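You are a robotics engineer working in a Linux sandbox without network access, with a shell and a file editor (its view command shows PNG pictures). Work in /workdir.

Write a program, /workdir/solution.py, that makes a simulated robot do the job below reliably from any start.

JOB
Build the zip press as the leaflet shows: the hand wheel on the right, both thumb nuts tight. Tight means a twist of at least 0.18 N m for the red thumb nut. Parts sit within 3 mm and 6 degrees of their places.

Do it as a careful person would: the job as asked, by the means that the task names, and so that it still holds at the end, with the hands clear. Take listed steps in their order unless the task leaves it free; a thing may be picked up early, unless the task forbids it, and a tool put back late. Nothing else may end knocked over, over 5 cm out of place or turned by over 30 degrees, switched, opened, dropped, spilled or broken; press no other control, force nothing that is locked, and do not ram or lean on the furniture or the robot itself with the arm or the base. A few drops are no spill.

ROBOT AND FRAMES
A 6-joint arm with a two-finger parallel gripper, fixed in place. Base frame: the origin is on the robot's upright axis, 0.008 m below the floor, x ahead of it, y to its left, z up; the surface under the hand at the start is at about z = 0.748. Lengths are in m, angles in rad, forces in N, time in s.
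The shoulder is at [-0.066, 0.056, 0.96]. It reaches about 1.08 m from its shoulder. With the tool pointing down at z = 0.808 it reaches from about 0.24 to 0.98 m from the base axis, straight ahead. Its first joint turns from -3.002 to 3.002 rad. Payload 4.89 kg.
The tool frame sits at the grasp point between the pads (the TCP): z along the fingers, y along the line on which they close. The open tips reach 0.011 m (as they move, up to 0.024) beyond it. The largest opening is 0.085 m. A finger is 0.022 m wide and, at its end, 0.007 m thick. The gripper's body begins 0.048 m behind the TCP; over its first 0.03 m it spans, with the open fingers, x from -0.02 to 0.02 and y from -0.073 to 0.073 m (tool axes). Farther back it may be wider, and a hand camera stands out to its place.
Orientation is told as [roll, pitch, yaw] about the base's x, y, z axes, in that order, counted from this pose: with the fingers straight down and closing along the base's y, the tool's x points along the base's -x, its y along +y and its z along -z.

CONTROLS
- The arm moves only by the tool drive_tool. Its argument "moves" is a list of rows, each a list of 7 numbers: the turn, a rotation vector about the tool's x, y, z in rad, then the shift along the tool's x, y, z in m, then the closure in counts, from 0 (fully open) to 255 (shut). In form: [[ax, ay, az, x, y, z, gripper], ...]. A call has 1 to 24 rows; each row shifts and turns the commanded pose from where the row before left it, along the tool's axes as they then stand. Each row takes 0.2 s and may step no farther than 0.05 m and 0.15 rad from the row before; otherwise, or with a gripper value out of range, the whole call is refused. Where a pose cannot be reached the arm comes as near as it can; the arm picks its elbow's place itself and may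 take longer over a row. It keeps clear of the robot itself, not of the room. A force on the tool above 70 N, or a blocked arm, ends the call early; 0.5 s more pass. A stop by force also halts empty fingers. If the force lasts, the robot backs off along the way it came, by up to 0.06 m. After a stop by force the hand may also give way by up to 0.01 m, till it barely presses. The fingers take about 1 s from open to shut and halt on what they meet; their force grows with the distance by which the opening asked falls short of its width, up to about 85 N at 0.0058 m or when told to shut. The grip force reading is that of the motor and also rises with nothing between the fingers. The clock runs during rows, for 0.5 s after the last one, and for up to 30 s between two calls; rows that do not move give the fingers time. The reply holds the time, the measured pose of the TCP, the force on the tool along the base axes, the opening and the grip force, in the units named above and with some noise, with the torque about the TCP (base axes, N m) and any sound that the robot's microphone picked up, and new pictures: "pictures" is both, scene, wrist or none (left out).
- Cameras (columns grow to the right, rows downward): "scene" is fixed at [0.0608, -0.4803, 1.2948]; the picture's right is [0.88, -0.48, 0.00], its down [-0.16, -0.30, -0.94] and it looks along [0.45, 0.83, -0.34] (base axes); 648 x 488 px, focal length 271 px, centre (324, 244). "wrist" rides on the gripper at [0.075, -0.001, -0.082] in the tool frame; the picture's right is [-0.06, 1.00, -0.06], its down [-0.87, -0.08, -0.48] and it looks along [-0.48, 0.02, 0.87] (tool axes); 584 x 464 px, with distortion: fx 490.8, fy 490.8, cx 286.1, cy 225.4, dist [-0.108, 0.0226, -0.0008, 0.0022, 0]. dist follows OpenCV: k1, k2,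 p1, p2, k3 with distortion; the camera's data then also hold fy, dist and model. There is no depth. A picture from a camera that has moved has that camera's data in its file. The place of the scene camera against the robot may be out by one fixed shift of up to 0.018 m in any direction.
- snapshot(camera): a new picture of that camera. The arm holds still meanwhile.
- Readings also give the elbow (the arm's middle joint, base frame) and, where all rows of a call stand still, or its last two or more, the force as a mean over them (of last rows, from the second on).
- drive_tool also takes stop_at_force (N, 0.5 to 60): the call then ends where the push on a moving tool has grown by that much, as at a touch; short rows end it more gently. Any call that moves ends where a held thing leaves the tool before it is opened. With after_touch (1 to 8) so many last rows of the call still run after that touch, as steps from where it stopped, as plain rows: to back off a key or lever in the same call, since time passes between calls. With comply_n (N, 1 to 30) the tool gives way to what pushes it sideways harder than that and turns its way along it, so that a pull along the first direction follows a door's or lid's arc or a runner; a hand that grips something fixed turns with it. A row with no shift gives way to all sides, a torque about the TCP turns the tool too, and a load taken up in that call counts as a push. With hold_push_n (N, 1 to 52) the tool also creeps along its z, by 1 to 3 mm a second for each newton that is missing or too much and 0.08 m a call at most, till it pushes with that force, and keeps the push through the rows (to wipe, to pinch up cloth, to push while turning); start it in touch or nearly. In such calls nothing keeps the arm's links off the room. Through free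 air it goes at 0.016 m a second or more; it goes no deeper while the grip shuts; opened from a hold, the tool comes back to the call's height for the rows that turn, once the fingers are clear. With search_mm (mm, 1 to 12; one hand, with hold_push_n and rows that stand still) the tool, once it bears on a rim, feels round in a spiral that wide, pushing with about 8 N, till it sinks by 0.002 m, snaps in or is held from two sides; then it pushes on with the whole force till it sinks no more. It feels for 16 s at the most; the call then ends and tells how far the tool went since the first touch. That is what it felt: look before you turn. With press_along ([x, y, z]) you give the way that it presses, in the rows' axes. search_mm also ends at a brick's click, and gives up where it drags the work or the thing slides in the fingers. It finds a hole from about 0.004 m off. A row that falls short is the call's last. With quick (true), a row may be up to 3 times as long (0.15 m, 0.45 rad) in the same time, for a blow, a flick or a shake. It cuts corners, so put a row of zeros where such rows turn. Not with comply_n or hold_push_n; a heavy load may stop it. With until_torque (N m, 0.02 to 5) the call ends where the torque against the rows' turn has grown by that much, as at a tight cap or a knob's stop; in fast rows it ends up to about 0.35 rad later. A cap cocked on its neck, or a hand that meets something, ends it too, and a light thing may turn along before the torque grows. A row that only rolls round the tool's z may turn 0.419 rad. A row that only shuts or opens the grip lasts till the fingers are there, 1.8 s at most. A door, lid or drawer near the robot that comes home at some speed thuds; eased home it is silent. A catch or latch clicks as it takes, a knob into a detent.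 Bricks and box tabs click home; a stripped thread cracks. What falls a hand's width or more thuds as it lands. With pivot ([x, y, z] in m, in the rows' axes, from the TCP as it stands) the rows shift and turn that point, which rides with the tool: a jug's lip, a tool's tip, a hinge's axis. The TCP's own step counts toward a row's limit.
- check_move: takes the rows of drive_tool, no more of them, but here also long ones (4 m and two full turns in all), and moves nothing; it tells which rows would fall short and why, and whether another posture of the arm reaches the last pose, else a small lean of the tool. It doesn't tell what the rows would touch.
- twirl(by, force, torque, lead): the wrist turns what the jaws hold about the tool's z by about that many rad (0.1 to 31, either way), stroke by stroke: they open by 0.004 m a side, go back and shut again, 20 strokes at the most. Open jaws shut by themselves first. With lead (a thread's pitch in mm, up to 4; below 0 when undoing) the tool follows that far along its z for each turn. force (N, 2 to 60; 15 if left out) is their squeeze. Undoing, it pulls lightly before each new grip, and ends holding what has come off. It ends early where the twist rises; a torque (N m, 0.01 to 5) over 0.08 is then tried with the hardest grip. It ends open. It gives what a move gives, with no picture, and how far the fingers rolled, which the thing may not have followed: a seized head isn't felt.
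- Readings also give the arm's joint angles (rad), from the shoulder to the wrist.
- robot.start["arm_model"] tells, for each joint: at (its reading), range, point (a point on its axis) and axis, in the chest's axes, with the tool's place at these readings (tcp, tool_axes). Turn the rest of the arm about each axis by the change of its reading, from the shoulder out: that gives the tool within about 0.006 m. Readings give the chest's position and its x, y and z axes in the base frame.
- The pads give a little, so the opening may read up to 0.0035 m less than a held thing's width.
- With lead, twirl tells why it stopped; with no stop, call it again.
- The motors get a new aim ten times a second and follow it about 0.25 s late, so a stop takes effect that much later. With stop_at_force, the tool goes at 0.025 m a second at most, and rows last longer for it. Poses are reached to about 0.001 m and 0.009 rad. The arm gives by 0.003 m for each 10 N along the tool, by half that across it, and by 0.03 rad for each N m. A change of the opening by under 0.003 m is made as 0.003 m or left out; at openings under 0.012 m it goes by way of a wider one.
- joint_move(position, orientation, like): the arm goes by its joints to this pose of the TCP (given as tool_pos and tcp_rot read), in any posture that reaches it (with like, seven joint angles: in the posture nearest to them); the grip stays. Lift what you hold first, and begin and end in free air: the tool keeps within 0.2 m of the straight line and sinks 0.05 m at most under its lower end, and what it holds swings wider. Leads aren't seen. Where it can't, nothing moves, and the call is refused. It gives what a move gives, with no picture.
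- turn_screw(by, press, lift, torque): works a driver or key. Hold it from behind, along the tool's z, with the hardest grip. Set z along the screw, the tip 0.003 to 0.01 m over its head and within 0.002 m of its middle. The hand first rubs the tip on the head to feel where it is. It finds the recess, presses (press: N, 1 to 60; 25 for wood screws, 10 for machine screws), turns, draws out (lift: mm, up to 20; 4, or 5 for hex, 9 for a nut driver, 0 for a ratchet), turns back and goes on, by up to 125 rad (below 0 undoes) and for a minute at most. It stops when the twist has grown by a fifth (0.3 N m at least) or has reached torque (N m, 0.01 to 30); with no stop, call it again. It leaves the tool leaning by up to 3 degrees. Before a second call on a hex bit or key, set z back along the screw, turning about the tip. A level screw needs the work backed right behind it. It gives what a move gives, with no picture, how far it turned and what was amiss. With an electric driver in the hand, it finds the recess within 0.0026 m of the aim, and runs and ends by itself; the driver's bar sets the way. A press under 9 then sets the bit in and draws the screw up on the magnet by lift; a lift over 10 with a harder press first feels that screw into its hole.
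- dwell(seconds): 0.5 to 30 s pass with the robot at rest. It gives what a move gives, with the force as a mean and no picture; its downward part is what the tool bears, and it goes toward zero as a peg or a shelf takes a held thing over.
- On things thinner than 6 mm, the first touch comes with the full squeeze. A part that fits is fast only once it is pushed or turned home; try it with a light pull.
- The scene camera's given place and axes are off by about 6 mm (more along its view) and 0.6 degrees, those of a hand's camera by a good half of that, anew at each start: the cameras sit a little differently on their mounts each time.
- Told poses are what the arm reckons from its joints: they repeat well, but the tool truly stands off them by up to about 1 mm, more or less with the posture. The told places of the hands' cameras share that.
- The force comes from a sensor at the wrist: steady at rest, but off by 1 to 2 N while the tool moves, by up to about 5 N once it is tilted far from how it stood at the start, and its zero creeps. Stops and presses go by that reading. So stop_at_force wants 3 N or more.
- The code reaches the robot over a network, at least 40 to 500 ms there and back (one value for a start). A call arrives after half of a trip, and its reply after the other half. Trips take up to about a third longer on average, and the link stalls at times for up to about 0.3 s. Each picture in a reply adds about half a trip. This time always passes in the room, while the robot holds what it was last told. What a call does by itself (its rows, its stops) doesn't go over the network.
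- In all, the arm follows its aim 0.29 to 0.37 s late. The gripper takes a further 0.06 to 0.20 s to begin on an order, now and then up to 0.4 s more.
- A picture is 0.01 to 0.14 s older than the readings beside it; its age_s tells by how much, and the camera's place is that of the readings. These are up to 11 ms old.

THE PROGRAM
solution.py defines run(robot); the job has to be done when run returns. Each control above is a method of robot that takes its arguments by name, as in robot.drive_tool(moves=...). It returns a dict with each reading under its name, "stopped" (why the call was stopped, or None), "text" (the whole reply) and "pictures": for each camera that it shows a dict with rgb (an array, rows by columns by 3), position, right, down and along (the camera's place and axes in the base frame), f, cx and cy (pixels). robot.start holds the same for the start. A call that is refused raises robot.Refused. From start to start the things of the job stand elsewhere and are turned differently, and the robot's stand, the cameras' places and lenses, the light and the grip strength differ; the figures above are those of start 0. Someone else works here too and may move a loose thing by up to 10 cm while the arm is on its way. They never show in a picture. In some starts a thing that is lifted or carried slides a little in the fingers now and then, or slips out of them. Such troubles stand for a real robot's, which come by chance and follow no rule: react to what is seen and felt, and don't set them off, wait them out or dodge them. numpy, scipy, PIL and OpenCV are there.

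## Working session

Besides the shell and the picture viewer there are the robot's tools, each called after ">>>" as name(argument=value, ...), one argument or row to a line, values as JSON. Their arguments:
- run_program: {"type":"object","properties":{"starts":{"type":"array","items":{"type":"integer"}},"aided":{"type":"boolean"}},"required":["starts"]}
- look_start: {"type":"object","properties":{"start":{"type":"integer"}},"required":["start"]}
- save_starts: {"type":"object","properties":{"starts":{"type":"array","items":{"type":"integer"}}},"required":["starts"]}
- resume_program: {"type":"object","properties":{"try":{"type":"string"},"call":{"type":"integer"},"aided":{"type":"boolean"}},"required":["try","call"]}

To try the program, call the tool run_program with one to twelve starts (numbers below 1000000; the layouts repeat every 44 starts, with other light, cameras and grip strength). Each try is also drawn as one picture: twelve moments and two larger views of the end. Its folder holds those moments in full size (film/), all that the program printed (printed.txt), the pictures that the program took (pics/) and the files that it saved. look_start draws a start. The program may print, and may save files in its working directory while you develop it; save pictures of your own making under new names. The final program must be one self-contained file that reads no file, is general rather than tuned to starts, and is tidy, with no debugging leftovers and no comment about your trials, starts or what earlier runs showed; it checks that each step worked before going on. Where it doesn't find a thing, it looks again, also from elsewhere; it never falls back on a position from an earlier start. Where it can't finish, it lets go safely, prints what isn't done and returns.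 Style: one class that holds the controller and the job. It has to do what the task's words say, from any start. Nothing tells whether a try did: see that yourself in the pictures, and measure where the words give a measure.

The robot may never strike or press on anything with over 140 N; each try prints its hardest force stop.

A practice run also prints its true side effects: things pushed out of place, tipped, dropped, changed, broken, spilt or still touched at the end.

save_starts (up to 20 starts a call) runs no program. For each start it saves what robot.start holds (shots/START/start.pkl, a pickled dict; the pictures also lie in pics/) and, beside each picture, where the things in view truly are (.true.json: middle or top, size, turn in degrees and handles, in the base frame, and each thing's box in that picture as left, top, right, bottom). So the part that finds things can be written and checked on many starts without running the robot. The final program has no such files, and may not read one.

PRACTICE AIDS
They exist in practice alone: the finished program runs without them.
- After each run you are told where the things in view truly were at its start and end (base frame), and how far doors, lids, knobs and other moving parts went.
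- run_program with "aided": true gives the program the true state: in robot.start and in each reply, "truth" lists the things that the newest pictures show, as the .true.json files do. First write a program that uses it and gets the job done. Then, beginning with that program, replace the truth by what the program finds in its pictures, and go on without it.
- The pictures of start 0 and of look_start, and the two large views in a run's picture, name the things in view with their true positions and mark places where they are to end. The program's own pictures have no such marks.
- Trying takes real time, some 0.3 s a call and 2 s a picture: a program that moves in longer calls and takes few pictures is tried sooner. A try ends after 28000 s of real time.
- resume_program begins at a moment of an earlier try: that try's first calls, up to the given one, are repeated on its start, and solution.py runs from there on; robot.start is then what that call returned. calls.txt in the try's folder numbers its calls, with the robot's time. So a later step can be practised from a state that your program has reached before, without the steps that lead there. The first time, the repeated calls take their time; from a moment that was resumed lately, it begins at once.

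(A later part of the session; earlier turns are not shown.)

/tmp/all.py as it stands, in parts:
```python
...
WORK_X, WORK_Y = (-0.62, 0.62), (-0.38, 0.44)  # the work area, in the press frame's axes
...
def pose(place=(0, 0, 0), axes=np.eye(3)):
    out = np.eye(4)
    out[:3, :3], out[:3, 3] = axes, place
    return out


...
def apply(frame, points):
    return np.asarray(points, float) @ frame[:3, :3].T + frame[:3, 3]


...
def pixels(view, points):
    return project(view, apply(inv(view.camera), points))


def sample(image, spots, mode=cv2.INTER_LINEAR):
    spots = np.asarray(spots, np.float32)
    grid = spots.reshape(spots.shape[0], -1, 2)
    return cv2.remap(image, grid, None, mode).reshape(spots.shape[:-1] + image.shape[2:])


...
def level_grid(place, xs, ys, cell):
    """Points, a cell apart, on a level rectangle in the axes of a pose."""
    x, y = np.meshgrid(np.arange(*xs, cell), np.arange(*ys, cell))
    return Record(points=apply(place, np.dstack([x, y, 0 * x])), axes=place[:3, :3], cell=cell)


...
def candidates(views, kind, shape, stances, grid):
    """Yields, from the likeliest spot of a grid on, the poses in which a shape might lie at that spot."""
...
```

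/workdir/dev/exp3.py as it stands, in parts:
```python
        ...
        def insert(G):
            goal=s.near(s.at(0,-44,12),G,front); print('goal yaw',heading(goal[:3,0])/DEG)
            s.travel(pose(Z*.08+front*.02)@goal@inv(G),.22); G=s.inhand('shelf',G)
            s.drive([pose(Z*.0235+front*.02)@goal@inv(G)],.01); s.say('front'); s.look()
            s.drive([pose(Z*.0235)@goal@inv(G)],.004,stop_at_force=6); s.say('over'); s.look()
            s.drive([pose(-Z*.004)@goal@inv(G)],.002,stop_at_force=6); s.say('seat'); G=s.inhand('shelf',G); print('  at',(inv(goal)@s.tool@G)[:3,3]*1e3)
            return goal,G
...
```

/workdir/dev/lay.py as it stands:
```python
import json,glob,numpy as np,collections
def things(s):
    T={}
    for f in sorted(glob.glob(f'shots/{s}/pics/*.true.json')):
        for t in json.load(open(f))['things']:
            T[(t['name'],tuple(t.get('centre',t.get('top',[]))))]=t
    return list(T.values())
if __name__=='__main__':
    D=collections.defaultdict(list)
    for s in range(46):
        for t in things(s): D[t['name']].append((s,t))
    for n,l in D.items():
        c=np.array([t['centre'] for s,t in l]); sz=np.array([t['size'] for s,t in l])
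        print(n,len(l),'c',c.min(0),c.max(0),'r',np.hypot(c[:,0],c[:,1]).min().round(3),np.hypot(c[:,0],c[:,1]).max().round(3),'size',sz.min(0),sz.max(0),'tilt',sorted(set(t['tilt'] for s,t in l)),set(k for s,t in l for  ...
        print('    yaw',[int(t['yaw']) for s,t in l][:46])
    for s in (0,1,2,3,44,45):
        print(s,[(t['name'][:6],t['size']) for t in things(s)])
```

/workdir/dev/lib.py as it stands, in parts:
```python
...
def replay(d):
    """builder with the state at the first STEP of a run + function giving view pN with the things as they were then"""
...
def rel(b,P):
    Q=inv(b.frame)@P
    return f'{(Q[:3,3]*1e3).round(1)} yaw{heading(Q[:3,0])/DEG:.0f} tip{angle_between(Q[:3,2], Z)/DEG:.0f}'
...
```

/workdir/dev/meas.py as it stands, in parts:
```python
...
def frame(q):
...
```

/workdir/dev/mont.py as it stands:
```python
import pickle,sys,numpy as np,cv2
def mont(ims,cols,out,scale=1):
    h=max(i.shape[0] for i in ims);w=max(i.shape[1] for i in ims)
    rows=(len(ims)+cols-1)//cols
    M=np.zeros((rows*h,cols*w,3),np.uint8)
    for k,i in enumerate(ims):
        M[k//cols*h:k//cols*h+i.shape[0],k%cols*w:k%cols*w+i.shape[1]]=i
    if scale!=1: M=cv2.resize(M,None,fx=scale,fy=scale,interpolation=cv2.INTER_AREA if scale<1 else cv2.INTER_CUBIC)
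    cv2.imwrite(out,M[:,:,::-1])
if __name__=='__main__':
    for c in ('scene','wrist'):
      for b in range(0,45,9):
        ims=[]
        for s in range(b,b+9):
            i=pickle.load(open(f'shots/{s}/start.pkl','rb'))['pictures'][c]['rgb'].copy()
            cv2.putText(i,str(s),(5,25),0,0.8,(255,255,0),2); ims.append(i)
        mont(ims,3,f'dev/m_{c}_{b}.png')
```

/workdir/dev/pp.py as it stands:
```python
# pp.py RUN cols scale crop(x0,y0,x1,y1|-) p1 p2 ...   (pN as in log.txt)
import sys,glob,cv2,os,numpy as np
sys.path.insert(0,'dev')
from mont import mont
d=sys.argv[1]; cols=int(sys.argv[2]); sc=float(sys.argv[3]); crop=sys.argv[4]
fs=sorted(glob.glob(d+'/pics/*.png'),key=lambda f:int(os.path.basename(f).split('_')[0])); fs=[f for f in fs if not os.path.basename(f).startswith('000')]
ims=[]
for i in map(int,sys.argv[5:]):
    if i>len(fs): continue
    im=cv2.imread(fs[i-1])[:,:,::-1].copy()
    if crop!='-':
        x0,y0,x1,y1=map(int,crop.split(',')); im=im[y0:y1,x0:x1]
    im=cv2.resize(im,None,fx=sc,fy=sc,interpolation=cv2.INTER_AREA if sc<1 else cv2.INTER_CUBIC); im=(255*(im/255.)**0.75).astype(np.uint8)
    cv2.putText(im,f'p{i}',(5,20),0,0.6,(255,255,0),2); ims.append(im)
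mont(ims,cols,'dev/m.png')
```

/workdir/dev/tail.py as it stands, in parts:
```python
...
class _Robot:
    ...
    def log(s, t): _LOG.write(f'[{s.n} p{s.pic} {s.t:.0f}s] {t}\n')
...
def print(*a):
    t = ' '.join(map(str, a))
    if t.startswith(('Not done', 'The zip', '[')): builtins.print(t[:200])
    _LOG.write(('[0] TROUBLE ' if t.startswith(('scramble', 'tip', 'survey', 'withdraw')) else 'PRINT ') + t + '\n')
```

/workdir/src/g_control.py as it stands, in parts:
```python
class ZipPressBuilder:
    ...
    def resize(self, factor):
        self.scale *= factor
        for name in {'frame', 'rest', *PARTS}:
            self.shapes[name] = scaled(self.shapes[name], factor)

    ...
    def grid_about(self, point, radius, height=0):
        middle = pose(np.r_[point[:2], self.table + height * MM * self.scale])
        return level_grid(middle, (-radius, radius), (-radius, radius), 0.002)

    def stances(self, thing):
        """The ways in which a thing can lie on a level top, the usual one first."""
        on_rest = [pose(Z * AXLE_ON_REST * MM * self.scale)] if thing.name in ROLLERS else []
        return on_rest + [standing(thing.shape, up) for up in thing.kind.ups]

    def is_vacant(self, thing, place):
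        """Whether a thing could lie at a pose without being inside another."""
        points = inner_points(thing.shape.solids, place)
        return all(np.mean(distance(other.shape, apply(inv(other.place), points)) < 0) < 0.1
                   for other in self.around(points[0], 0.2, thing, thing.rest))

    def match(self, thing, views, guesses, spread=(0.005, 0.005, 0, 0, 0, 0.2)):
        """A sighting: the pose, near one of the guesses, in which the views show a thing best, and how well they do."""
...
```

View /workdir/dev/m.png

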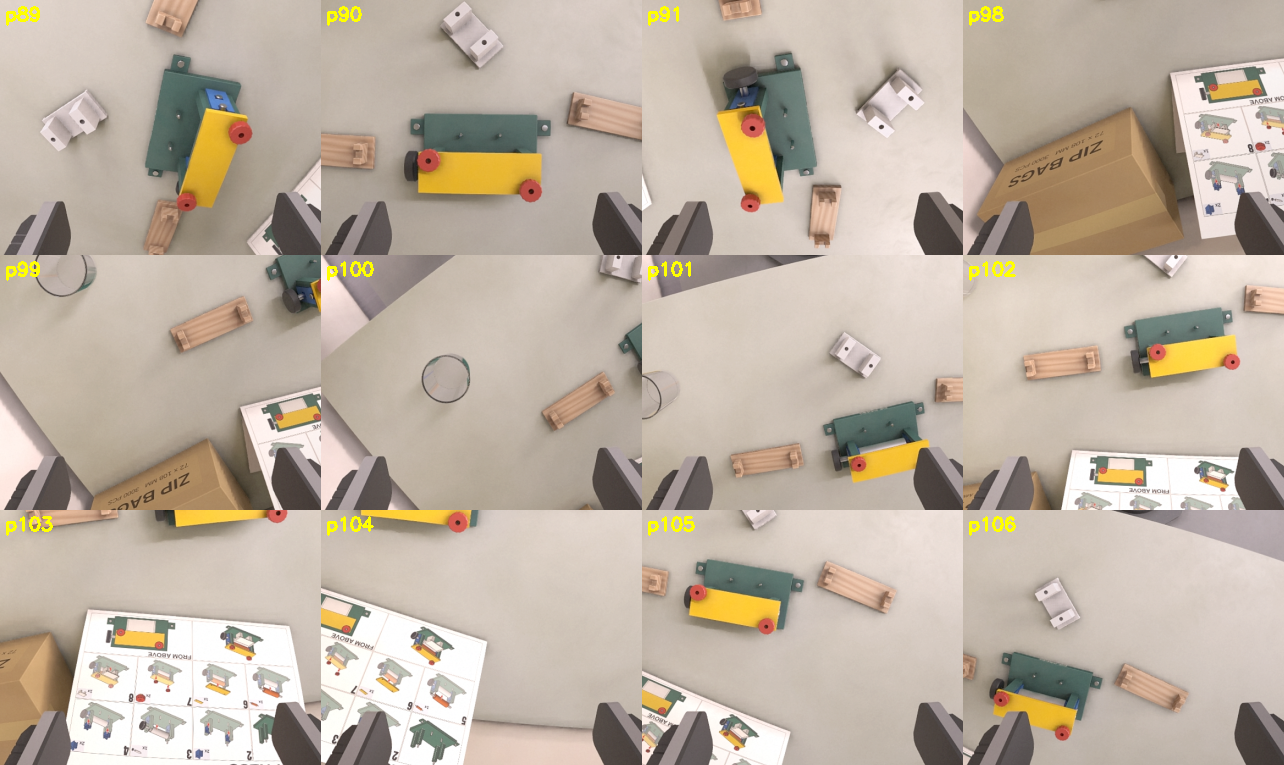

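```bash
cd /workdir && cat > /tmp/a.py <<'E'
import sys; sys.path.insert(0,'dev')
from lib import *
b,view=replay('runs/030_start100')
V=[view(n) for n in (89,90,91)]
part=[t for t in b.things if t.name=='shelf'][0]
spot=apply(b.frame,(-0.01,-0.05,0))
grid=b.grid_about(spot,0.22)
print(rel(b,pose([0.362,0.361,0.769])))
for k,gs in enumerate(islice(candidates(V,part.kind,part.shape,b.stances(part),grid),45)):
    fr=[g for g in gs if b.is_vacant(part,g)]
    print(k,rel(b,gs[0]),len(fr), end=' ')
    if fr:
        m=b.match(part,V,fr); print(round(m.match,2),rel(b,m.place),end='')
    print()
E
python3 /tmp/a.py
```

```text
[  14.6 -188.6   20. ] yaw39 tip0
0 [122.9 138.6  33.7] yaw79 tip75 16 0.09 [123.6 140.8  33.7] yaw78 tip75
1 [-31.1 188.8  33.7] yaw79 tip75 16 0.04 [-32.  191.3  33.7] yaw86 tip75
2 [ -5.4 -52.7  33.7] yaw86 tip75 5 0.08 [ -5.1 -50.6  33.7] yaw86 tip75
3 [46.2  4.6 33.7] yaw-94 tip75 1 0.07 [66.5 16.9 33.7] yaw-46 tip75
4 [  6.  -51.3  33.7] yaw92 tip75 4 0.11 [  6.4 -49.7  33.7] yaw91 tip75
5 [30.6  4.8 33.7] yaw-94 tip75 1 0.07 [47.1 13.8 33.7] yaw-45 tip75
6 [  15.3 -189.1   40.8] yaw-48 tip180 16 0.78 [  14.8 -189.3   40.8] yaw133 tip180
7 [ 26.  -50.5  33.7] yaw92 tip75 3 0.08 [ 15.2 -51.6  33.7] yaw133 tip75
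8 [-138.5  -75.7   33.7] yaw-94 tip75 11 0.2 [-138.8  -79.7   19.1] yaw-180 tip82
9 [-7.6  4.8 33.7] yaw-88 tip75 1 0.07 [11.2 16.9 33.7] yaw-47 tip75
10 [-155.3  -73.9   33.7] yaw-94 tip75 9 0.21 [-167.8  -77.6   19.1] yaw166 tip82
11 [59.   4.7 33.7] yaw-94 tip75 5 0.12 [57.3  4.  33.7] yaw-90 tip75
12 [-14.4 183.8  33.7] yaw72 tip75 16 0.05 [-17.2 184.5  33.7] yaw78 tip75
13 [-19.4 -51.2  33.7] yaw86 tip75 5 0.1 [-21.  -49.7  33.7] yaw89 tip75
14 [108.2 134.5  33.7] yaw79 tip75 16 0.04 [124.7 129.5  33.7] yaw41 tip75
15 [ 45.9 -49.7  33.7] yaw92 tip75 4 0.14 [ 56.8 -45.4  19.1] yaw-1 tip82
16 [-166.6  -60.1   33.7] yaw79 tip75 7 0.35 [-171.1  -63.    19.1] yaw-12 tip82
17 [135.4 135.9  33.7] yaw79 tip75 16 0.1 [134.9 138.5  33.7] yaw79 tip75
18 [  -2.6 -170.2   40.8] yaw-48 tip180 16 0.25 [  17.5 -157.3   33.7] yaw40 tip75
19 [167.7 -30.8  33.7] yaw-94 tip75 11 0.29 [167.2 -32.4  33.7] yaw-96 tip75
20 [-14.  110.5  33.7] yaw-101 tip75 16 0.03 [ -4.6 147.2   0. ] yaw48 tip0
21 [-129.   -78.    33.7] yaw-101 tip75 11 0.18 [-137.1  -61.8   33.7] yaw-146 tip75
22 [-40.7 190.8  33.7] yaw72 tip75 16 0.04 [-58.2 141.7  33.7] yaw-104 tip75
23 [166.4 -26.8  33.7] yaw92 tip75 14 0.17 [170.5 -77.9  19.1] yaw174 tip82
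24 [  34.5 -209.6   40.8] yaw-48 tip180 16 0.23 [  33.6 -203.6   -0. ] yaw-46 tip0
25 [-21.6   6.3  33.7] yaw-88 tip75 0 
26 [-173.1  -80.6   33.7] yaw-94 tip75 5 0.25 [-187.9  -34.6   19.1] yaw21 tip82
27 [  74.5 -169.3   33.7] yaw132 tip75 16 0.08 [ 107.5 -211.2   33.7] yaw-46 tip75
28 [-136.1  -66.    33.7] yaw86 tip75 13 0.26 [-134.3  -64.5   33.7] yaw82 tip75
29 [-152.1   -8.2    0. ] yaw79 tip0 16 0.17 [-153.3   -9.2    0. ] yaw79 tip0
30 [ 65.9 -49.   33.7] yaw92 tip75 12 0.11 [ 65.7 -71.7  40.8] yaw47 tip180
31 [-39.8 -45.2  19.1] yaw-1 tip82 2 0.08 [-62.9 -52.8  33.7] yaw133 tip75
32 [ -22.7 -116.9    0. ] yaw99 tip0 16 0.18 [ -23.  -116.6   -0. ] yaw97 tip0
33 [17.2 87.9 -0. ] yaw92 tip0 16 0.05 [14.6 86.3 -0. ] yaw92 tip0
34 [-186.8   -0.3    0. ] yaw79 tip0 16 0.17 [-186.    -2.6    0. ] yaw79 tip0
35 [-174.4   -9.8   19.1] yaw-8 tip82 11 0.18 [-172.4  -11.8   19.1] yaw-9 tip82
36 [  -1.4 -117.7   -0. ] yaw92 tip0 16 0.18 [  -1.5 -115.8    0. ] yaw91 tip0
37 [30. 88. -0.] yaw92 tip0 16 0.05 [26.8 86.1 -0. ] yaw88 tip0
38 [-113.9  -71.2   33.7] yaw86 tip75 11 0.19 [-120.1  -73.1   19.1] yaw-6 tip82
39 [ 12.  164.   33.7] yaw72 tip75 16 0.02 [ 13.4 151.6   0. ] yaw2 tip0
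40 [-133.9  -11.5    0. ] yaw72 tip0 16 0.15 [-133.   -13.1    0. ] yaw79 tip0
41 [  38.2 -162.7   33.7] yaw132 tip75 16 0.15 [  38.1 -162.7   33.7] yaw131 tip75
42 [-216.6  -46.6   19.1] yaw-8 tip82 4 0.32 [-213.2  -45.8   19.1] yaw-9 tip82
43 [55.6 88.2 -0. ] yaw92 tip0 16 0.07 [54.9 87.7 -0. ] yaw91 tip0
44 [  18.6 -117.    -0. ] yaw86 tip0 16 0.16 [  18.6 -116.2   -0. ] yaw86 tip0
```

```bash
cd /workdir; grep -l "hardest" runs/*/log.txt; grep -h -m1 "passed its limit" runs/*/log.txt | cut -c1-200; python3 - <<'E'
import glob,re,numpy as np
np.set_printoptions(precision=1,suppress=True,linewidth=200)
def vec(s): return np.array([float(x) for x in s.split()])
rows=[]
for f in sorted(glob.glob('runs/02[57]_*/log.txt')+glob.glob('runs/030_*/log.txt')):
    L=open(f).read().split('\n')
    for i,l in enumerate(L):
        if 'PICK nut' in l and '-> final' in l: T=vec(re.search(r'final \[(.*?)\]',l)[1])
        if 'lowered' in l and 'twirl' in L[i+1]:
            g=lambda l:(vec(re.search(r'\] \[([^\[\]]*)\] F',l)[1]),vec(re.search(r'F\[(.*?)\]',l)[1]),float(re.search(r' w([\d.]+)',l)[1]))
            a,b=g(L[i-2]),g(L[i-1]); tw=[g(x)[0] for x in L[i+1:i+9] if 'twirl' in x]
            print(f[5:17],'before',(a[0]-T)[:2],'after',(b[0]-T)[:2],'F',b[1],'w',a[2],b[2],l.split('lowered')[1],'tw',(tw[0]-T)[:2],(tw[1]-T)[:2], 'stop' if 'stopped' in L[i-1] else '')
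E
```

```text
runs/030_start93/log.txt
[198 p67 395s]    drive10 [6] [-58.7  16.9 122.9] F[-2.7  6.8 -1.2] w24.0 g37 ['stops so far: 1, the hardest at 97 N', 'stopped in row 4: the force on the tool passed its limit at 97 N (the readings a
025_start69/ before [1.8 0.5] after [1.3 0.1] F [ 0.2  0.1 -0.4] w 25.2 25.2  [-0.1 -0.3  4. ] tw [-0.5 -0.6] [0.3 0.5] stop
025_start69/ before [-0.2  0.9] after [-0.1  0.2] F [ 0.8 -0.2 -0. ] w 25.5 25.5  [0.3 0.1 4.9] tw [ 0.2 -0.2] [0.  0.9] stop
025_start70/ before [ 0.1 -0.3] after [ 0.6 -0.2] F [ 0.7  0.2 -0.1] w 24.8 24.8  [0.3 0.4 5.9] tw [ 0.4 -0.5] [ 0.1 -0.2] stop
025_start70/ before [-0.5 -0.2] after [-0.4 -0.2] F [-0.7  1.8 -0.6] w 25.2 25.2  [-0.   0.3  5.6] tw [ 0.2 -0.1] [-0.1  0.3] stop
025_start71/ before [-0.4 -0.2] after [-0.3  0. ] F [-0.3 -1.1  1.4] w 25.3 25.3  [0.1 0.2 5.1] tw [ 0.3 -0.3] [0. 0.] stop
025_start71/ before [-0.4 -1.2] after [-0.2 -0.2] F [0.8 0.4 1.4] w 25.3 25.3  [0.2 0.1 4.8] tw [ 0.  -0.2] [ 0.2 -0.3] stop
025_start72/ before [-0.7 -0.2] after [-0.4  0. ] F [-0.1  0.6  0.6] w 24.8 24.8  [ 0.1 -0.3  4.3] tw [-0.2 -0.2] [-0.1 -0.2] stop
025_start72/ before [-0.5  0.1] after [-0.5  0.1] F [-0.8  0.   0.9] w 24.8 24.8  [-0.  -0.4  4.4] tw [-0.5  0.3] [-0.1 -0.1] stop
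025_start73/ before [-0.4 -0.2] after [-0.4  0.5] F [-0.4 -0.   0.6] w 24.4 24.4  [0.1 0.4 6.4] tw [-0.2  0.5] [ 0.2 -0.2] stop
025_start73/ before [-0.5  0.7] after [-0.7  0.6] F [-0.1  0.5  1.5] w 25.1 25.1  [-0.   0.3  6.2] tw [-0.2  0.3] [0.  0.6] stop
025_start74/ before [-1.9  0.2] after [-1.   0.2] F [-0.3  0.   0.2] w 24.4 24.4  [0.  0.1 5.2] tw [-0.5 -0.1] [-0.2 -0.4] stop
025_start74/ before [0.6 0.3] after [0.3 0.1] F [ 0.1 -0.1 -0.1] w 24.4 24.4  [ 0.2 -0.1  5.2] tw [-0.2  0.5] [-0.2  0.1] stop
025_start75/ before [-0.5 -0.2] after [-0.1  0.2] F [-0.5 -0.3  0.8] w 23.8 23.8  [-0.1  0.2  5.5] tw [0.  0.5] [-0.2  0.6] stop
025_start75/ before [-0.1  0.2] after [-0.5  0.4] F [-0.5 -0.8  1.4] w 23.8 23.8  [0.  0.3 5.4] tw [-0.2  0.2] [-0.1  0.6] stop
025_start76/ before [-0.9  0.1] after [-1.   0.4] F [-0.2 -0.2 -0. ] w 24.4 24.4  [-0.2 -0.2  5.5] tw [-1.   0.1] [-1.3  0.7] stop
025_start76/ before [-0.2  1.2] after [-0.6  0.3] F [ 0.5 -0.6  0.6] w 24.4 24.4  [-0.4 -0.4  5.8] tw [-0.4  0.1] [-0.5  0.2] stop
025_start77/ before [-0.1 -0.1] after [0. 0.] F [-1.  -0.4  0.1] w 24.4 24.4  [0.1 0.2 6. ] tw [0.  0.2] [0.2 0.2] stop
025_start77/ before [-0.7 -0.5] after [-0.7  0.4] F [-0.7  0.1  0.8] w 24.4 24.4  [-0.1  0.5  6. ] tw [-0.2  0.4] [-0.1  0.4] stop
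025_start78/ before [0.6 0.6] after [0.  0.7] F [-0.2 -0.1  1. ] w 24.0 24.0  [0.1 0.6 4.2] tw [0.  0.5] [0.  0.7] stop
025_start78/ before [-0.3  0. ] after [-0.7  0.5] F [0.3 0.1 0.2] w 24.0 24.0  [-0.4  0.4  4.1] tw [0.6 1.8] [0.  0.5] stop
025_start79/ before [-1.3 -0.3] after [-0.3  0.3] F [ 0.4 -0.2  0.9] w 24.4 24.4  [0.2 0.3 4.1] tw [-0.4 -0.4] [-0.2  0. ] stop
025_start79/ before [ 0.5 -0.7] after [ 0.3 -0.1] F [0.5 0.  2. ] w 24.4 24.4  [0.2 0.3 4.1] tw [-0.1  0.2] [-0.2  0.1] stop
025_start80/ before [0.4 0. ] after [0.3 0.1] F [ 0.8  0.2 -0. ] w 25.2 24.8  [0.3 0.4 4.6] tw [-0.4  0.6] [0.  0.2] stop
025_start80/ before [-0.5 -0.3] after [-0.7  0.3] F [-0.5  0.6  0. ] w 24.4 24.4  [0.4 0.2 4.6] tw [0.  0.7] [-0.3  1.4] stop
027_start81/ before [0.  0.2] after [-0.4  0. ] F [1.2 1.1 0.4] w 24.5 24.5  [-0.7 -0.   4.4] tw [-0.1  0.2] [0.3 0.4] stop
027_start81/ before [-0.6  0. ] after [-0.4  0.3] F [ 0.9  1.6 -0.7] w 24.8 24.8  [0.  0.1 3.7] tw [ 0.2 -0.2] [0.1 0. ] stop
027_start82/ before [ 0.  -0.3] after [-0.7 -0.4] F [ 0.  -0.   0.3] w 25.5 25.5  [0.1 0.1 4.4] tw [-0.6  0.5] [-0.4 -0.2] stop
027_start82/ before [0.  0.1] after [-0.3 -0.2] F [-0.2  0.2  0.3] w 25.3 25.3  [-0.2 -0.   4.2] tw [-0.1  0.3] [-0.3  0.4] stop
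027_start83/ before [-0.3  0.1] after [-0.3  0.1] F [-0.  -0.1 -0. ] w 23.9 23.7  [0.4 0.  4.1] tw [-0.4  0.8] [0.  0.1] stop
027_start83/ before [-0.2 -0.5] after [0. 0.] F [ 0.4 -0.7  0.3] w 23.9 23.9  [0.6 0.1 3.9] tw [-0.2 -0.7] [0.4 0.1] stop
027_start84/ before [ 0.  -1.1] after [-0.3 -0.5] F [-0.6  3.  -0.7] w 24.5 24.5  [0.1 0.4 5.7] tw [0.  0.2] [-0.2 -0.6] stop
027_start84/ before [-0.1  0.1] after [0.6 0. ] F [0.1 0.  1.3] w 24.8 24.5  [0.5 0.4 5.7] tw [-0.3  0.3] [-0.2 -0.2] stop
027_start85/ before [-0.4 -0.2] after [-0.1 -0.4] F [-0.1 -0.4  0.7] w 24.4 24.4  [ 0.  -0.5  5.5] tw [-0.4 -0.1] [-0.2 -0.7] stop
027_start85/ before [ 0.  -0.1] after [-0.1 -0.3] F [-0.3 -0.4  0.4] w 24.9 24.9  [ 0.2 -0.4  5. ] tw [-0.3 -0.3] [-0.4  0.2] stop
027_start86/ before [-0.4  0.2] after [-0.1  0.2] F [ 0.  -0.7  0.5] w 25.4 25.4  [0.1 0.5 5.3] tw [ 0.1 -0.5] [-0.1  0.5] stop
027_start86/ before [-0.7  0.1] after [-0.8  0.3] F [-0.5 -0.1  0.5] w 25.7 25.7  [-0.3  0.6  5.4] tw [-0.3 -0.3] [-0.1  0.9] stop
027_start87/ before [ 0.5 -0.6] after [0.5 0. ] F [-0.5  0.2 -0.2] w 24.8 24.8  [0.6 0.3 4.2] tw [ 0.4 -0.1] [ 0.2 -0.2] stop
027_start87/ before [-0.7 -0.4] after [0. 0.] F [0.2 0.1 0.4] w 24.8 24.8  [0.5 0.3 4.3] tw [0.3 0.6] [ 0.  -0.2] stop
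027_start88/ before [-1.  -0.2] after [-1.4  0.4] F [0.3 0.1 0.2] w 25.6 25.2  [-0.4  0.3  4.3] tw [-0.3  0.5] [-0.2 -0.4] stop
027_start88/ before [-0.6  0.5] after [-0.9  0.3] F [0.2 0.5 0.2] w 24.8 24.8  [-0.6  0.3  4. ] tw [-0.6  0.4] [-0.3  0.3] stop
027_start89/ before [0.  0.3] after [-0.1  0.4] F [ 0.1 -0.2  0.3] w 24.5 24.5  [-0.4  0.4  4.5] tw [-0.1  0.1] [0.  0.3] stop
027_start89/ before [-0.4  0.4] after [-0.5  0.4] F [0.1 0.1 1.3] w 24.8 24.8  [-0.4  0.1  4.3] tw [-0.3  0.3] [0.3 1.3] stop
027_start90/ before [-0.4 -0.4] after [ 0.7 -0.3] F [-0.   0.   0.3] w 23.9 23.9  [ 0.7 -0.   5.5] tw [ 0.6 -0.4] [0.2 0.2] stop
027_start90/ before [-0.5 -0.1] after [0.3 0.1] F [ 0.4 -0.6 -0.1] w 24.8 24.4  [0.7 0.4 5.2] tw [ 0.1 -0.2] [-0.2 -0.4] stop
027_start91/ before [-0.9  0. ] after [-0.8  0.1] F [-0.2  0.8  0.5] w 24.5 24.5  [0.  0.3 6.3] tw [0.1 0.1] [0. 0.] stop
027_start91/ before [-0.5 -0.7] after [ 0.  -0.2] F [-0.4  0.6  0.7] w 24.5 24.5  [0.1 0.1 6.1] tw [0.4 0.2] [ 0.4 -0.1] stop
027_start92/ before [-0.9  0.5] after [-0.5 -0.1] F [ 0.4 -0.1 -0.3] w 24.9 24.9  [ 0.5 -0.3  5.5] tw [-0.1 -0.7] [-0.5 -0.3] stop
027_start92/ before [-0.8  0.6] after [-0.3  0.2] F [ 0.8 -0.2 -0.1] w 25.2 25.2  [ 0.2 -0.5  5.9] tw [-0.9 -0.9] [-0.5  0.4] stop
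030_start100 before [-0.5  0.2] after [-0.2 -0.2] F [-0.  -0.1  0.2] w 24.8 24.8  [ 0.  -0.6  5.3] tw [-0.1  0.1] [0.  0.2] stop
030_start100 before [-0.6  0.5] after [-0.2  0.1] F [-0.3  0.  -0.5] w 24.8 24.8  [-0.2 -0.5  5.5] tw [ 0.3 -0.2] [0.6 0. ] stop
030_start101 before [-0.3 -0.2] after [ 0.8 -0.7] F [ 1.3  0.9 -0.8] w 25.6 25.2  [ 0.9 -0.2  4.8] tw [ 0.6 -0.4] [ 0.9 -0.6] stop
030_start101 before [ 0.6 -0.4] after [ 1.2 -0.3] F [ 0.6 -0.3 -0.7] w 25.6 25.6  [1.  0.2 4.8] tw [ 0.3 -0.1] [ 0.2 -0.6] stop
030_start102 before [-0.2  0.1] after [-0.6 -0.1] F [0.4 0.7 0.7] w 24.1 24.1  [-0.1 -0.4  4.5] tw [-0.2 -0.4] [-0.1  0.4] stop
030_start102 before [-0.8  0.7] after [-0.8  0.2] F [0.5 0.2 0.5] w 24.1 23.5  [-0.6 -0.2  4.2] tw [-0.3  0.3] [-0.4 -0.1] stop
030_start103 before [-0.3  0.7] after [-0.3  0.6] F [-0.   1.1  1. ] w 24.5 24.5  [-0.5  0.2  5. ] tw [-0.3  0.5] [0.1 0.3] stop
030_start103 before [-1.   0.3] after [-1.3  0.7] F [-0.2  1.   0.6] w 24.0 24.0  [-0.4  0.3  5.1] tw [-0.3  0.7] [-0.3  0.2] stop
030_start104 before [-0.4  0.7] after [-0.1  0.3] F [-0.2  0.2  0.4] w 24.7 24.4  [0.1 0.  5.7] tw [0.  0.6] [0.  0.6] stop
030_start104 before [-0.3 -0.4] after [-0.2  0.3] F [-0.5  0.2  0.9] w 24.7 24.7  [-0.5  0.3  6.2] tw [-0.3 -0.2] [0.  0.3] stop
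030_start93/ before [-0.6 -0.7] after [-1.   0.2] F [-2.7  6.8 -1.2] w 24.8 24.0  [-1.1  0.4  6.5] tw [0.7 0.3] [0.1 0.2] stop
030_start94/ before [-0.7 -1. ] after [-0.1 -0.1] F [1.2 1.  0.9] w 24.5 24.5  [-0.   0.3  5.5] tw [0.3 0. ] [ 0.3 -0.1] stop
030_start94/ before [-0.4 -0.2] after [0.1 0.1] F [0.1 1.3 0.8] w 24.5 24.5  [0.5 0.5 5.2] tw [ 0.5 -0.5] [0.6 0.3] stop
030_start95/ before [-0.1  0.9] after [0.1 0.2] F [ 0.4 -0.1  0.4] w 25.6 25.6  [ 0.1 -0.2  5.3] tw [-0.4  0.2] [-0.5  0.3] stop
030_start95/ before [-0.5  1. ] after [-0.8  0.3] F [ 0.4 -0.1  0.1] w 25.6 25.6  [-0.3 -0.2  5.2] tw [-0.7  0.1] [-0.6  0.1] stop
030_start96/ before [-1.4  0.5] after [-0.8  0. ] F [0.1 0.5 1.4] w 24.8 24.8  [ 0.2 -0.1  4.4] tw [ 0.2 -0.6] [-0.2 -0.4] stop
030_start96/ before [-0.3 -0.4] after [-0.3 -0.1] F [-0.   0.5  0.7] w 24.0 24.0  [-0.1 -0.   4.9] tw [-0.1 -0.3] [-0.6  1. ] stop
030_start97/ before [-0.8  0.2] after [-0.5 -0.3] F [-0.5 -0.9 -0.2] w 25.2 25.2  [-0.2 -0.3  4. ] tw [-0.3 -1. ] [-0.4 -0.2] stop
030_start97/ before [0.6 0.1] after [ 0.4 -0.3] F [-0.1 -0.6 -0.9] w 25.2 25.2  [ 0.2 -0.4  4.2] tw [-0.4  0.3] [ 0.  -0.3] stop
030_start98/ before [0.3 0.6] after [ 0.4 -0.2] F [-0.3 -0.3  0.2] w 25.2 25.2  [ 0.4 -0.3  6.2] tw [ 0.2 -0.8] [ 0.5 -0.2] stop
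030_start98/ before [ 0.1 -0.4] after [ 0.3 -0.2] F [-0.2 -0.6 -0.5] w 25.2 25.2  [ 0.4 -0.2  6.4] tw [ 0.1 -0.2] [ 0.1 -0.2] stop
030_start99/ before [ 0.5 -0.3] after [0.2 0.1] F [0.1 0.2 0.4] w 24.0 24.0  [0.  0.2 6. ] tw [0. 0.] [ 0.1 -0.4] stop
030_start99/ before [-0.3  0.3] after [0.2 0. ] F [ 0.5 -0.9  0.6] w 24.8 24.8  [0.2 0.1 5.7] tw [0.1 0.1] [ 0.1 -0.2] stop
```

```bash
cd /workdir && grep -H "missing \['" runs/0[123]*/log.txt | sed 's/log.txt.*missing//' ; cat > /tmp/b.py <<'E'
import sys; sys.path.insert(0,'dev')
from lib import *
for d in sys.argv[1:]:
    b,view=replay(d)
    V=[view(n) for n in range(2,15)]
    view(20)
    t=[t for t in b.things if t.name=='tumbler'][0]; t.place=None
    grid = level_grid(b.frame, WORK_X, WORK_Y, 0.002)
    print(d)
    for k,gs in enumerate(islice(candidates(V,t.kind,t.shape,b.stances(t),grid),8)):
        fr=[g for g in gs if b.is_vacant(t,g)]
        print(k,rel(b,gs[0]),len(fr), end=' ')
        m=b.match(t,V,gs); print(round(m.match,2),rel(b,m.place))
E
python3 /tmp/b.py runs/030_start93 runs/030_start103; grep -n "def tumbler_solids" -A4 src/b_shapes.py; python3 dev/pp.py runs/030_start93 5 0.43 - 2 3 4 5 6 7 8 9 10 11 12 13 14
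```

```text
runs/014_start49/ ['tumbler']
runs/017_start49/ ['tumbler']
runs/018_start59/ ['tumbler']
runs/025_start77/ ['tumbler']
runs/030_start103/ ['tumbler']
runs/030_start93/ ['tumbler']
runs/030_start93
0 [-264.  366.   -0.] yaw5 tip0 3 0.16 [-266.   365.6   -0. ] yaw5 tip0
1 [-170.  322.    0.] yaw-5 tip0 0 0.0 [-170.  322.    0.] yaw-5 tip0
2 [-172.  248.    0.] yaw5 tip0 0 0.22 [-171.5  249.9   -0. ] yaw-3 tip0
3 [146. 318.   0.] yaw-5 tip0 0 0.0 [146. 318.   0.] yaw-5 tip0
4 [354.  34.   0.] yaw-0 tip0 0 0.17 [357.1  37.8  -0. ] yaw-1 tip0
5 [-166.  342.    0.] yaw-0 tip0 0 0.0 [-166.  342.    0.] yaw-0 tip0
6 [-54. 328.   0.] yaw5 tip0 0 0.0 [-54. 328.   0.] yaw5 tip0
7 [ 42. 324.   0.] yaw-5 tip0 0 0.0 [ 42. 324.   0.] yaw-5 tip0
runs/030_start103
0 [-12. 304.   0.] yaw-0 tip0 0 0.47 [-16.1 304.   -0. ] yaw5 tip0
1 [ 90. 324.   0.] yaw-0 tip0 0 0.0 [ 90. 324.   0.] yaw-0 tip0
2 [-110.  298.    0.] yaw-0 tip0 0 0.45 [-110.3  297.9   -0. ] yaw-6 tip0
3 [-90. 298.   0.] yaw-0 tip0 0 0.38 [-87.9 299.2   0. ] yaw-5 tip0
4 [-86. 338.   0.] yaw-5 tip0 0 0.0 [-86. 338.   0.] yaw-5 tip0
5 [-534.  350.    0.] yaw5 tip0 3 0.09 [-533.5  350.9   -0. ] yaw1 tip0
6 [180. 316.  -0.] yaw-0 tip0 0 0.48 [174.7 316.3  -0. ] yaw-2 tip0
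7 [-552. -322.   -0.] yaw-0 tip0 3 0.1 [-551.6 -321.3   -0. ] yaw-1 tip0
77:def tumbler_solids():
78-    return [lathe([(31, 0), (39.5, 92)])]
79-
80-
81-# ---------------------------------------------------------------- the hand
```

View /workdir/dev/m.png

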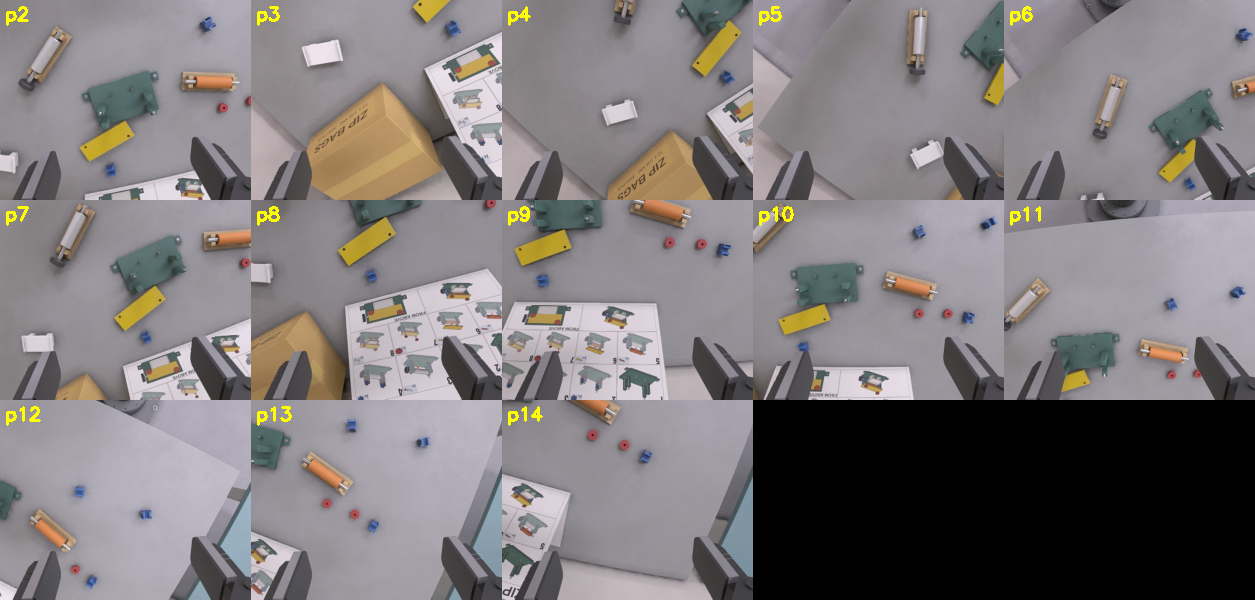

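```bash
cd /workdir && python3 - <<'E'
import sys,cv2; sys.path.insert(0,'dev')
from mont import mont
ims=[cv2.resize(cv2.imread(f'runs/{d}/film/00_0s.png')[:,:,::-1],(560,420)) for d in ('030_start93','030_start103','025_start77')]
mont(ims,3,'dev/m.png')
E
python3 - <<'E'
import glob,re
import numpy as np
r=[]
for f in sorted(glob.glob('/workdir/runs/0[123]*/log.txt')):
    t=open(f).read()
    if 'survey scale' not in t: continue
    t=t[:t.index('survey scale')]
    m=re.findall(r'match tumbler ([\d.]+) v\d+ g\d+ \[(.*?)\]',t)
    if m: r.append((max(float(a) for a,b in m),f.split('/')[3],max(m)[1]))
print(len(r)); print(sorted(r)[:10])
E
```

```text
73
[(0.13, '014_start49', '-552.4  367.    -0. '), (0.51, '018_start64', '-478.3 -153.3   -0. '), (0.52, '014_start53', '-134.7 -305.4   -0. '), (0.55, '017_start48', '-184.8 -326.8   -0. '), (0.55, '030_start100', ' 398.6 -212.5    0. '), (0.56, '014_start48', '-184.7 -326.8    0. '), (0.56, '018_start65', '-310.1  127.7   -0. '), (0.56, '025_start74', '356.  157.3  -0. '), (0.57, '025_start69', ' 454.7 -158.2   -0. '), (0.57, '027_start90', '511.7 -23.6   0. ')]
```

View /workdir/dev/m.png

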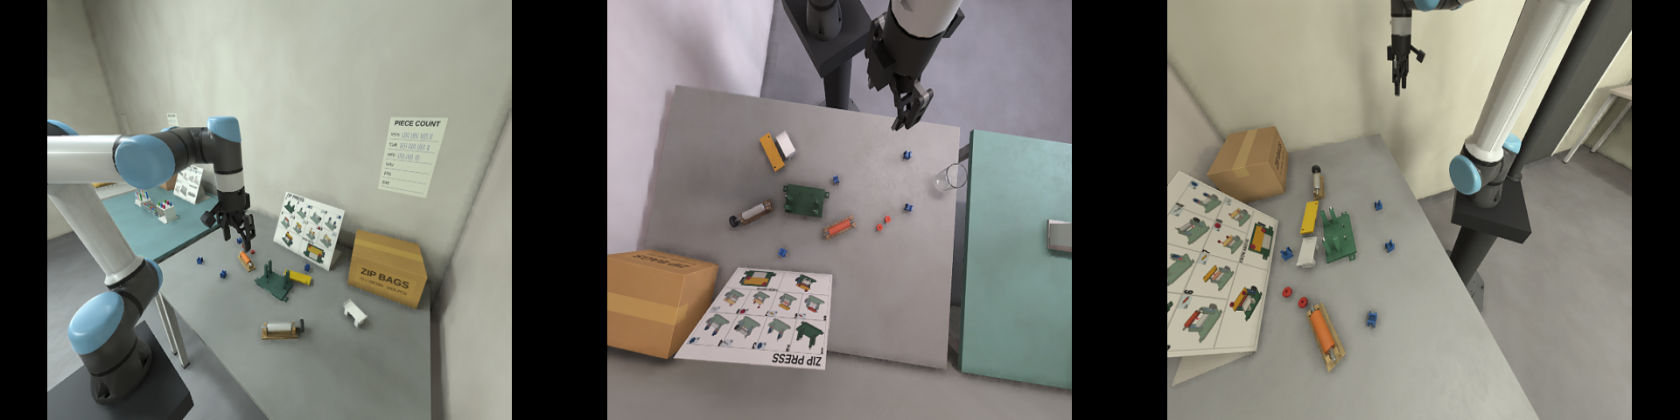

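```bash
cd /workdir && python3 - <<'E'
import sys; sys.path.insert(0,'dev')
from lib import *
ims=[]
for d in ('runs/030_start103','runs/025_start77','runs/030_start93'):
    b,view=replay(d)
    V=[view(n) for n in range(2,15)]
    g=level_grid(b.frame@pose(Z*0.09),(-0.75,0.75),(-0.5,0.5),0.0028)
    tot=0;cnt=0
    for v in V:
        s=pixels(v,g.points); ok=sample(v.clear,s,cv2.INTER_NEAREST)[...,None]*1.; tot=tot+ok*sample(v.image,s); cnt=cnt+ok
    ims.append((tot/np.maximum(cnt,1)).astype(np.uint8)[::-1].copy())
mont(ims,3,'dev/m.png')
E
```

```text
(no output)
```

View /workdir/dev/m.png

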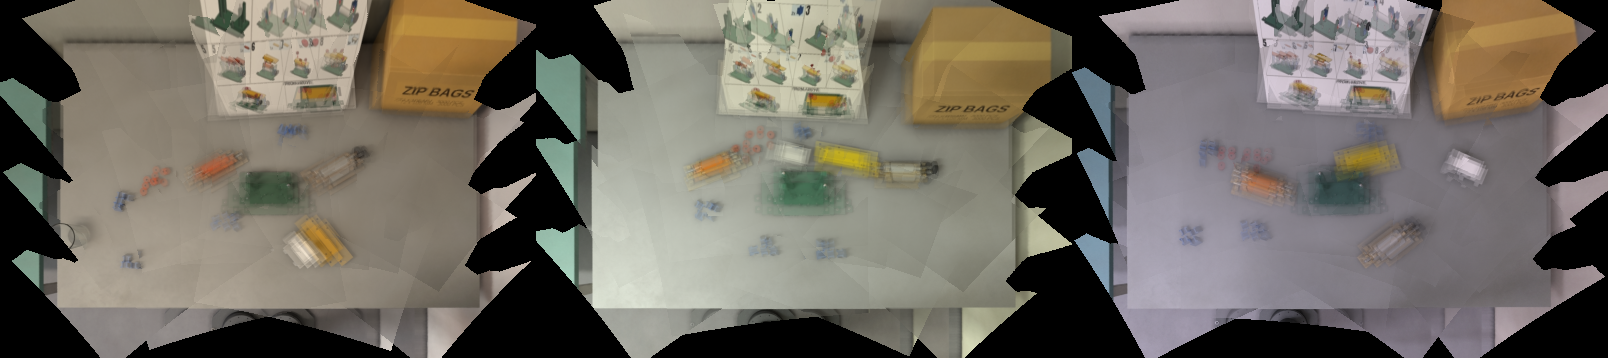

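```bash
cd /workdir && python3 - <<'E'
import glob,re,numpy as np
n=0
for f in sorted(glob.glob('runs/018_*/log.txt')+glob.glob('runs/02[57]_*/log.txt')+glob.glob('runs/030_*/log.txt')):
    for l in open(f):
        if 'PICK ' in l: cur=l.split('PICK ')[1].split()[0]; k=0; w=re.search(r' w(\d+)/',l)[1]
        m=re.search(r'hold ([\d.]+) w\S+ at \[.*?\] d\[(.*?)\] \[(.*?)\]',l)
        if m:
            k+=1; n+=1
            d=np.array(m[2].split(),float); a=np.array(m[3].split(),float)
            if np.abs(a).max()>3 or np.abs(d).max()>3: print(f[5:17],l.split(']')[0],cur,w,k,m[1],d,a)
print(n)
E
python3 dev/pp.py runs/030_start100 3 0.8 - 80 81 82
```

```text
018_start61/ [99 p38 205s silver 30 2 0.87 [-0.2 -0.   0. ] [0.1 4.5 0. ]
018_start66/ [162 p59 343s block 20 1 0.60 [ 4.   0.4 -3.3] [ 0.2  2.2 -0.1]
018_start66/ [165 p60 348s block 20 2 0.67 [-3.9 -0.6  3.3] [ 0.  -2.  -0.2]
025_start71/ [83 p33 191s block 21 2 0.65 [ 1.7 -0.1  8.9] [0.1 0.  0.1]
025_start71/ [185 p62 416s bridge 50 2 0.82 [-3.9 -0.   8.8] [-0.1  0.  -0. ]
025_start72/ [84 p33 180s silver 28 2 0.87 [-3.9  0.  -0.2] [-0. -0.  0.]
025_start75/ [160 p54 327s bridge 46 2 0.85 [ 0.  -0.   5.5] [ 0.  -0.  -0.1]
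025_start78/ [274 p87 758s nut 24 1 0.63 [-1.3 -0.3  4.1] [-0.1 -0.  -0.1]
025_start79/ [84 p33 191s silver 28 2 0.87 [-0.3  0.   1.1] [-0.   3.8 -0.1]
025_start80/ [145 p52 388s block 28 2 0.80 [-1.3 -0.2  3.7] [-0.1  9.3  0.2]
027_start90/ [84 p33 174s block 20 2 0.62 [-12.3   0.    7.9] [ 0.   0.  -0.5]
027_start90/ [295 p97 960s shelf 4 2 0.69 [ 1.1 -0.8  3.4] [ 1.2  2.4 -0.3]
030_start100 [136 p48 310s block 20 2 0.39 [9.6 0.7 1.6] [-0.2 13.4  0.4]
030_start100 [141 p49 316s block 20 3 0.54 [4.2 0.1 7.4] [-0.2  0.   0.8]
030_start100 [146 p50 323s block 20 4 0.71 [-6.6 -0.2 -1.3] [  0.2 -13.6   0.6]
030_start100 [263 p81 890s shelf 4 1 0.72 [-14.9  -0.2  -3.1] [ -0.3 -18.7  -0.2]
030_start100 [266 p82 900s shelf 4 2 0.82 [-8.8  0.1 -2.4] [  0.1 -12.9  -0.1]
030_start103 [176 p62 367s bridge 47 2 0.93 [0.4 0.1 9. ] [-0.   0.   0.1]
030_start94/ [202 p64 576s nut 25 3 0.69 [ 3.5  0.  -0.2] [ 0.3 13.7 -0. ]
030_start97/ [85 p33 204s silver 29 2 0.89 [-0.   0.   1.7] [-0.   3.1 -0.2]
030_start98/ [180 p60 367s bridge 49 2 0.88 [ 0.  -0.   3.3] [-0.1 -0.1  0. ]
030_start99/ [92 p36 216s silver 28 2 0.61 [2.3 0.  0.6] [-0.   7.9  0.2]
030_start99/ [280 p92 1021s shelf 4 2 0.71 [2.3 1.4 2.8] [-1.4  3.1  0.4]
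1010
```

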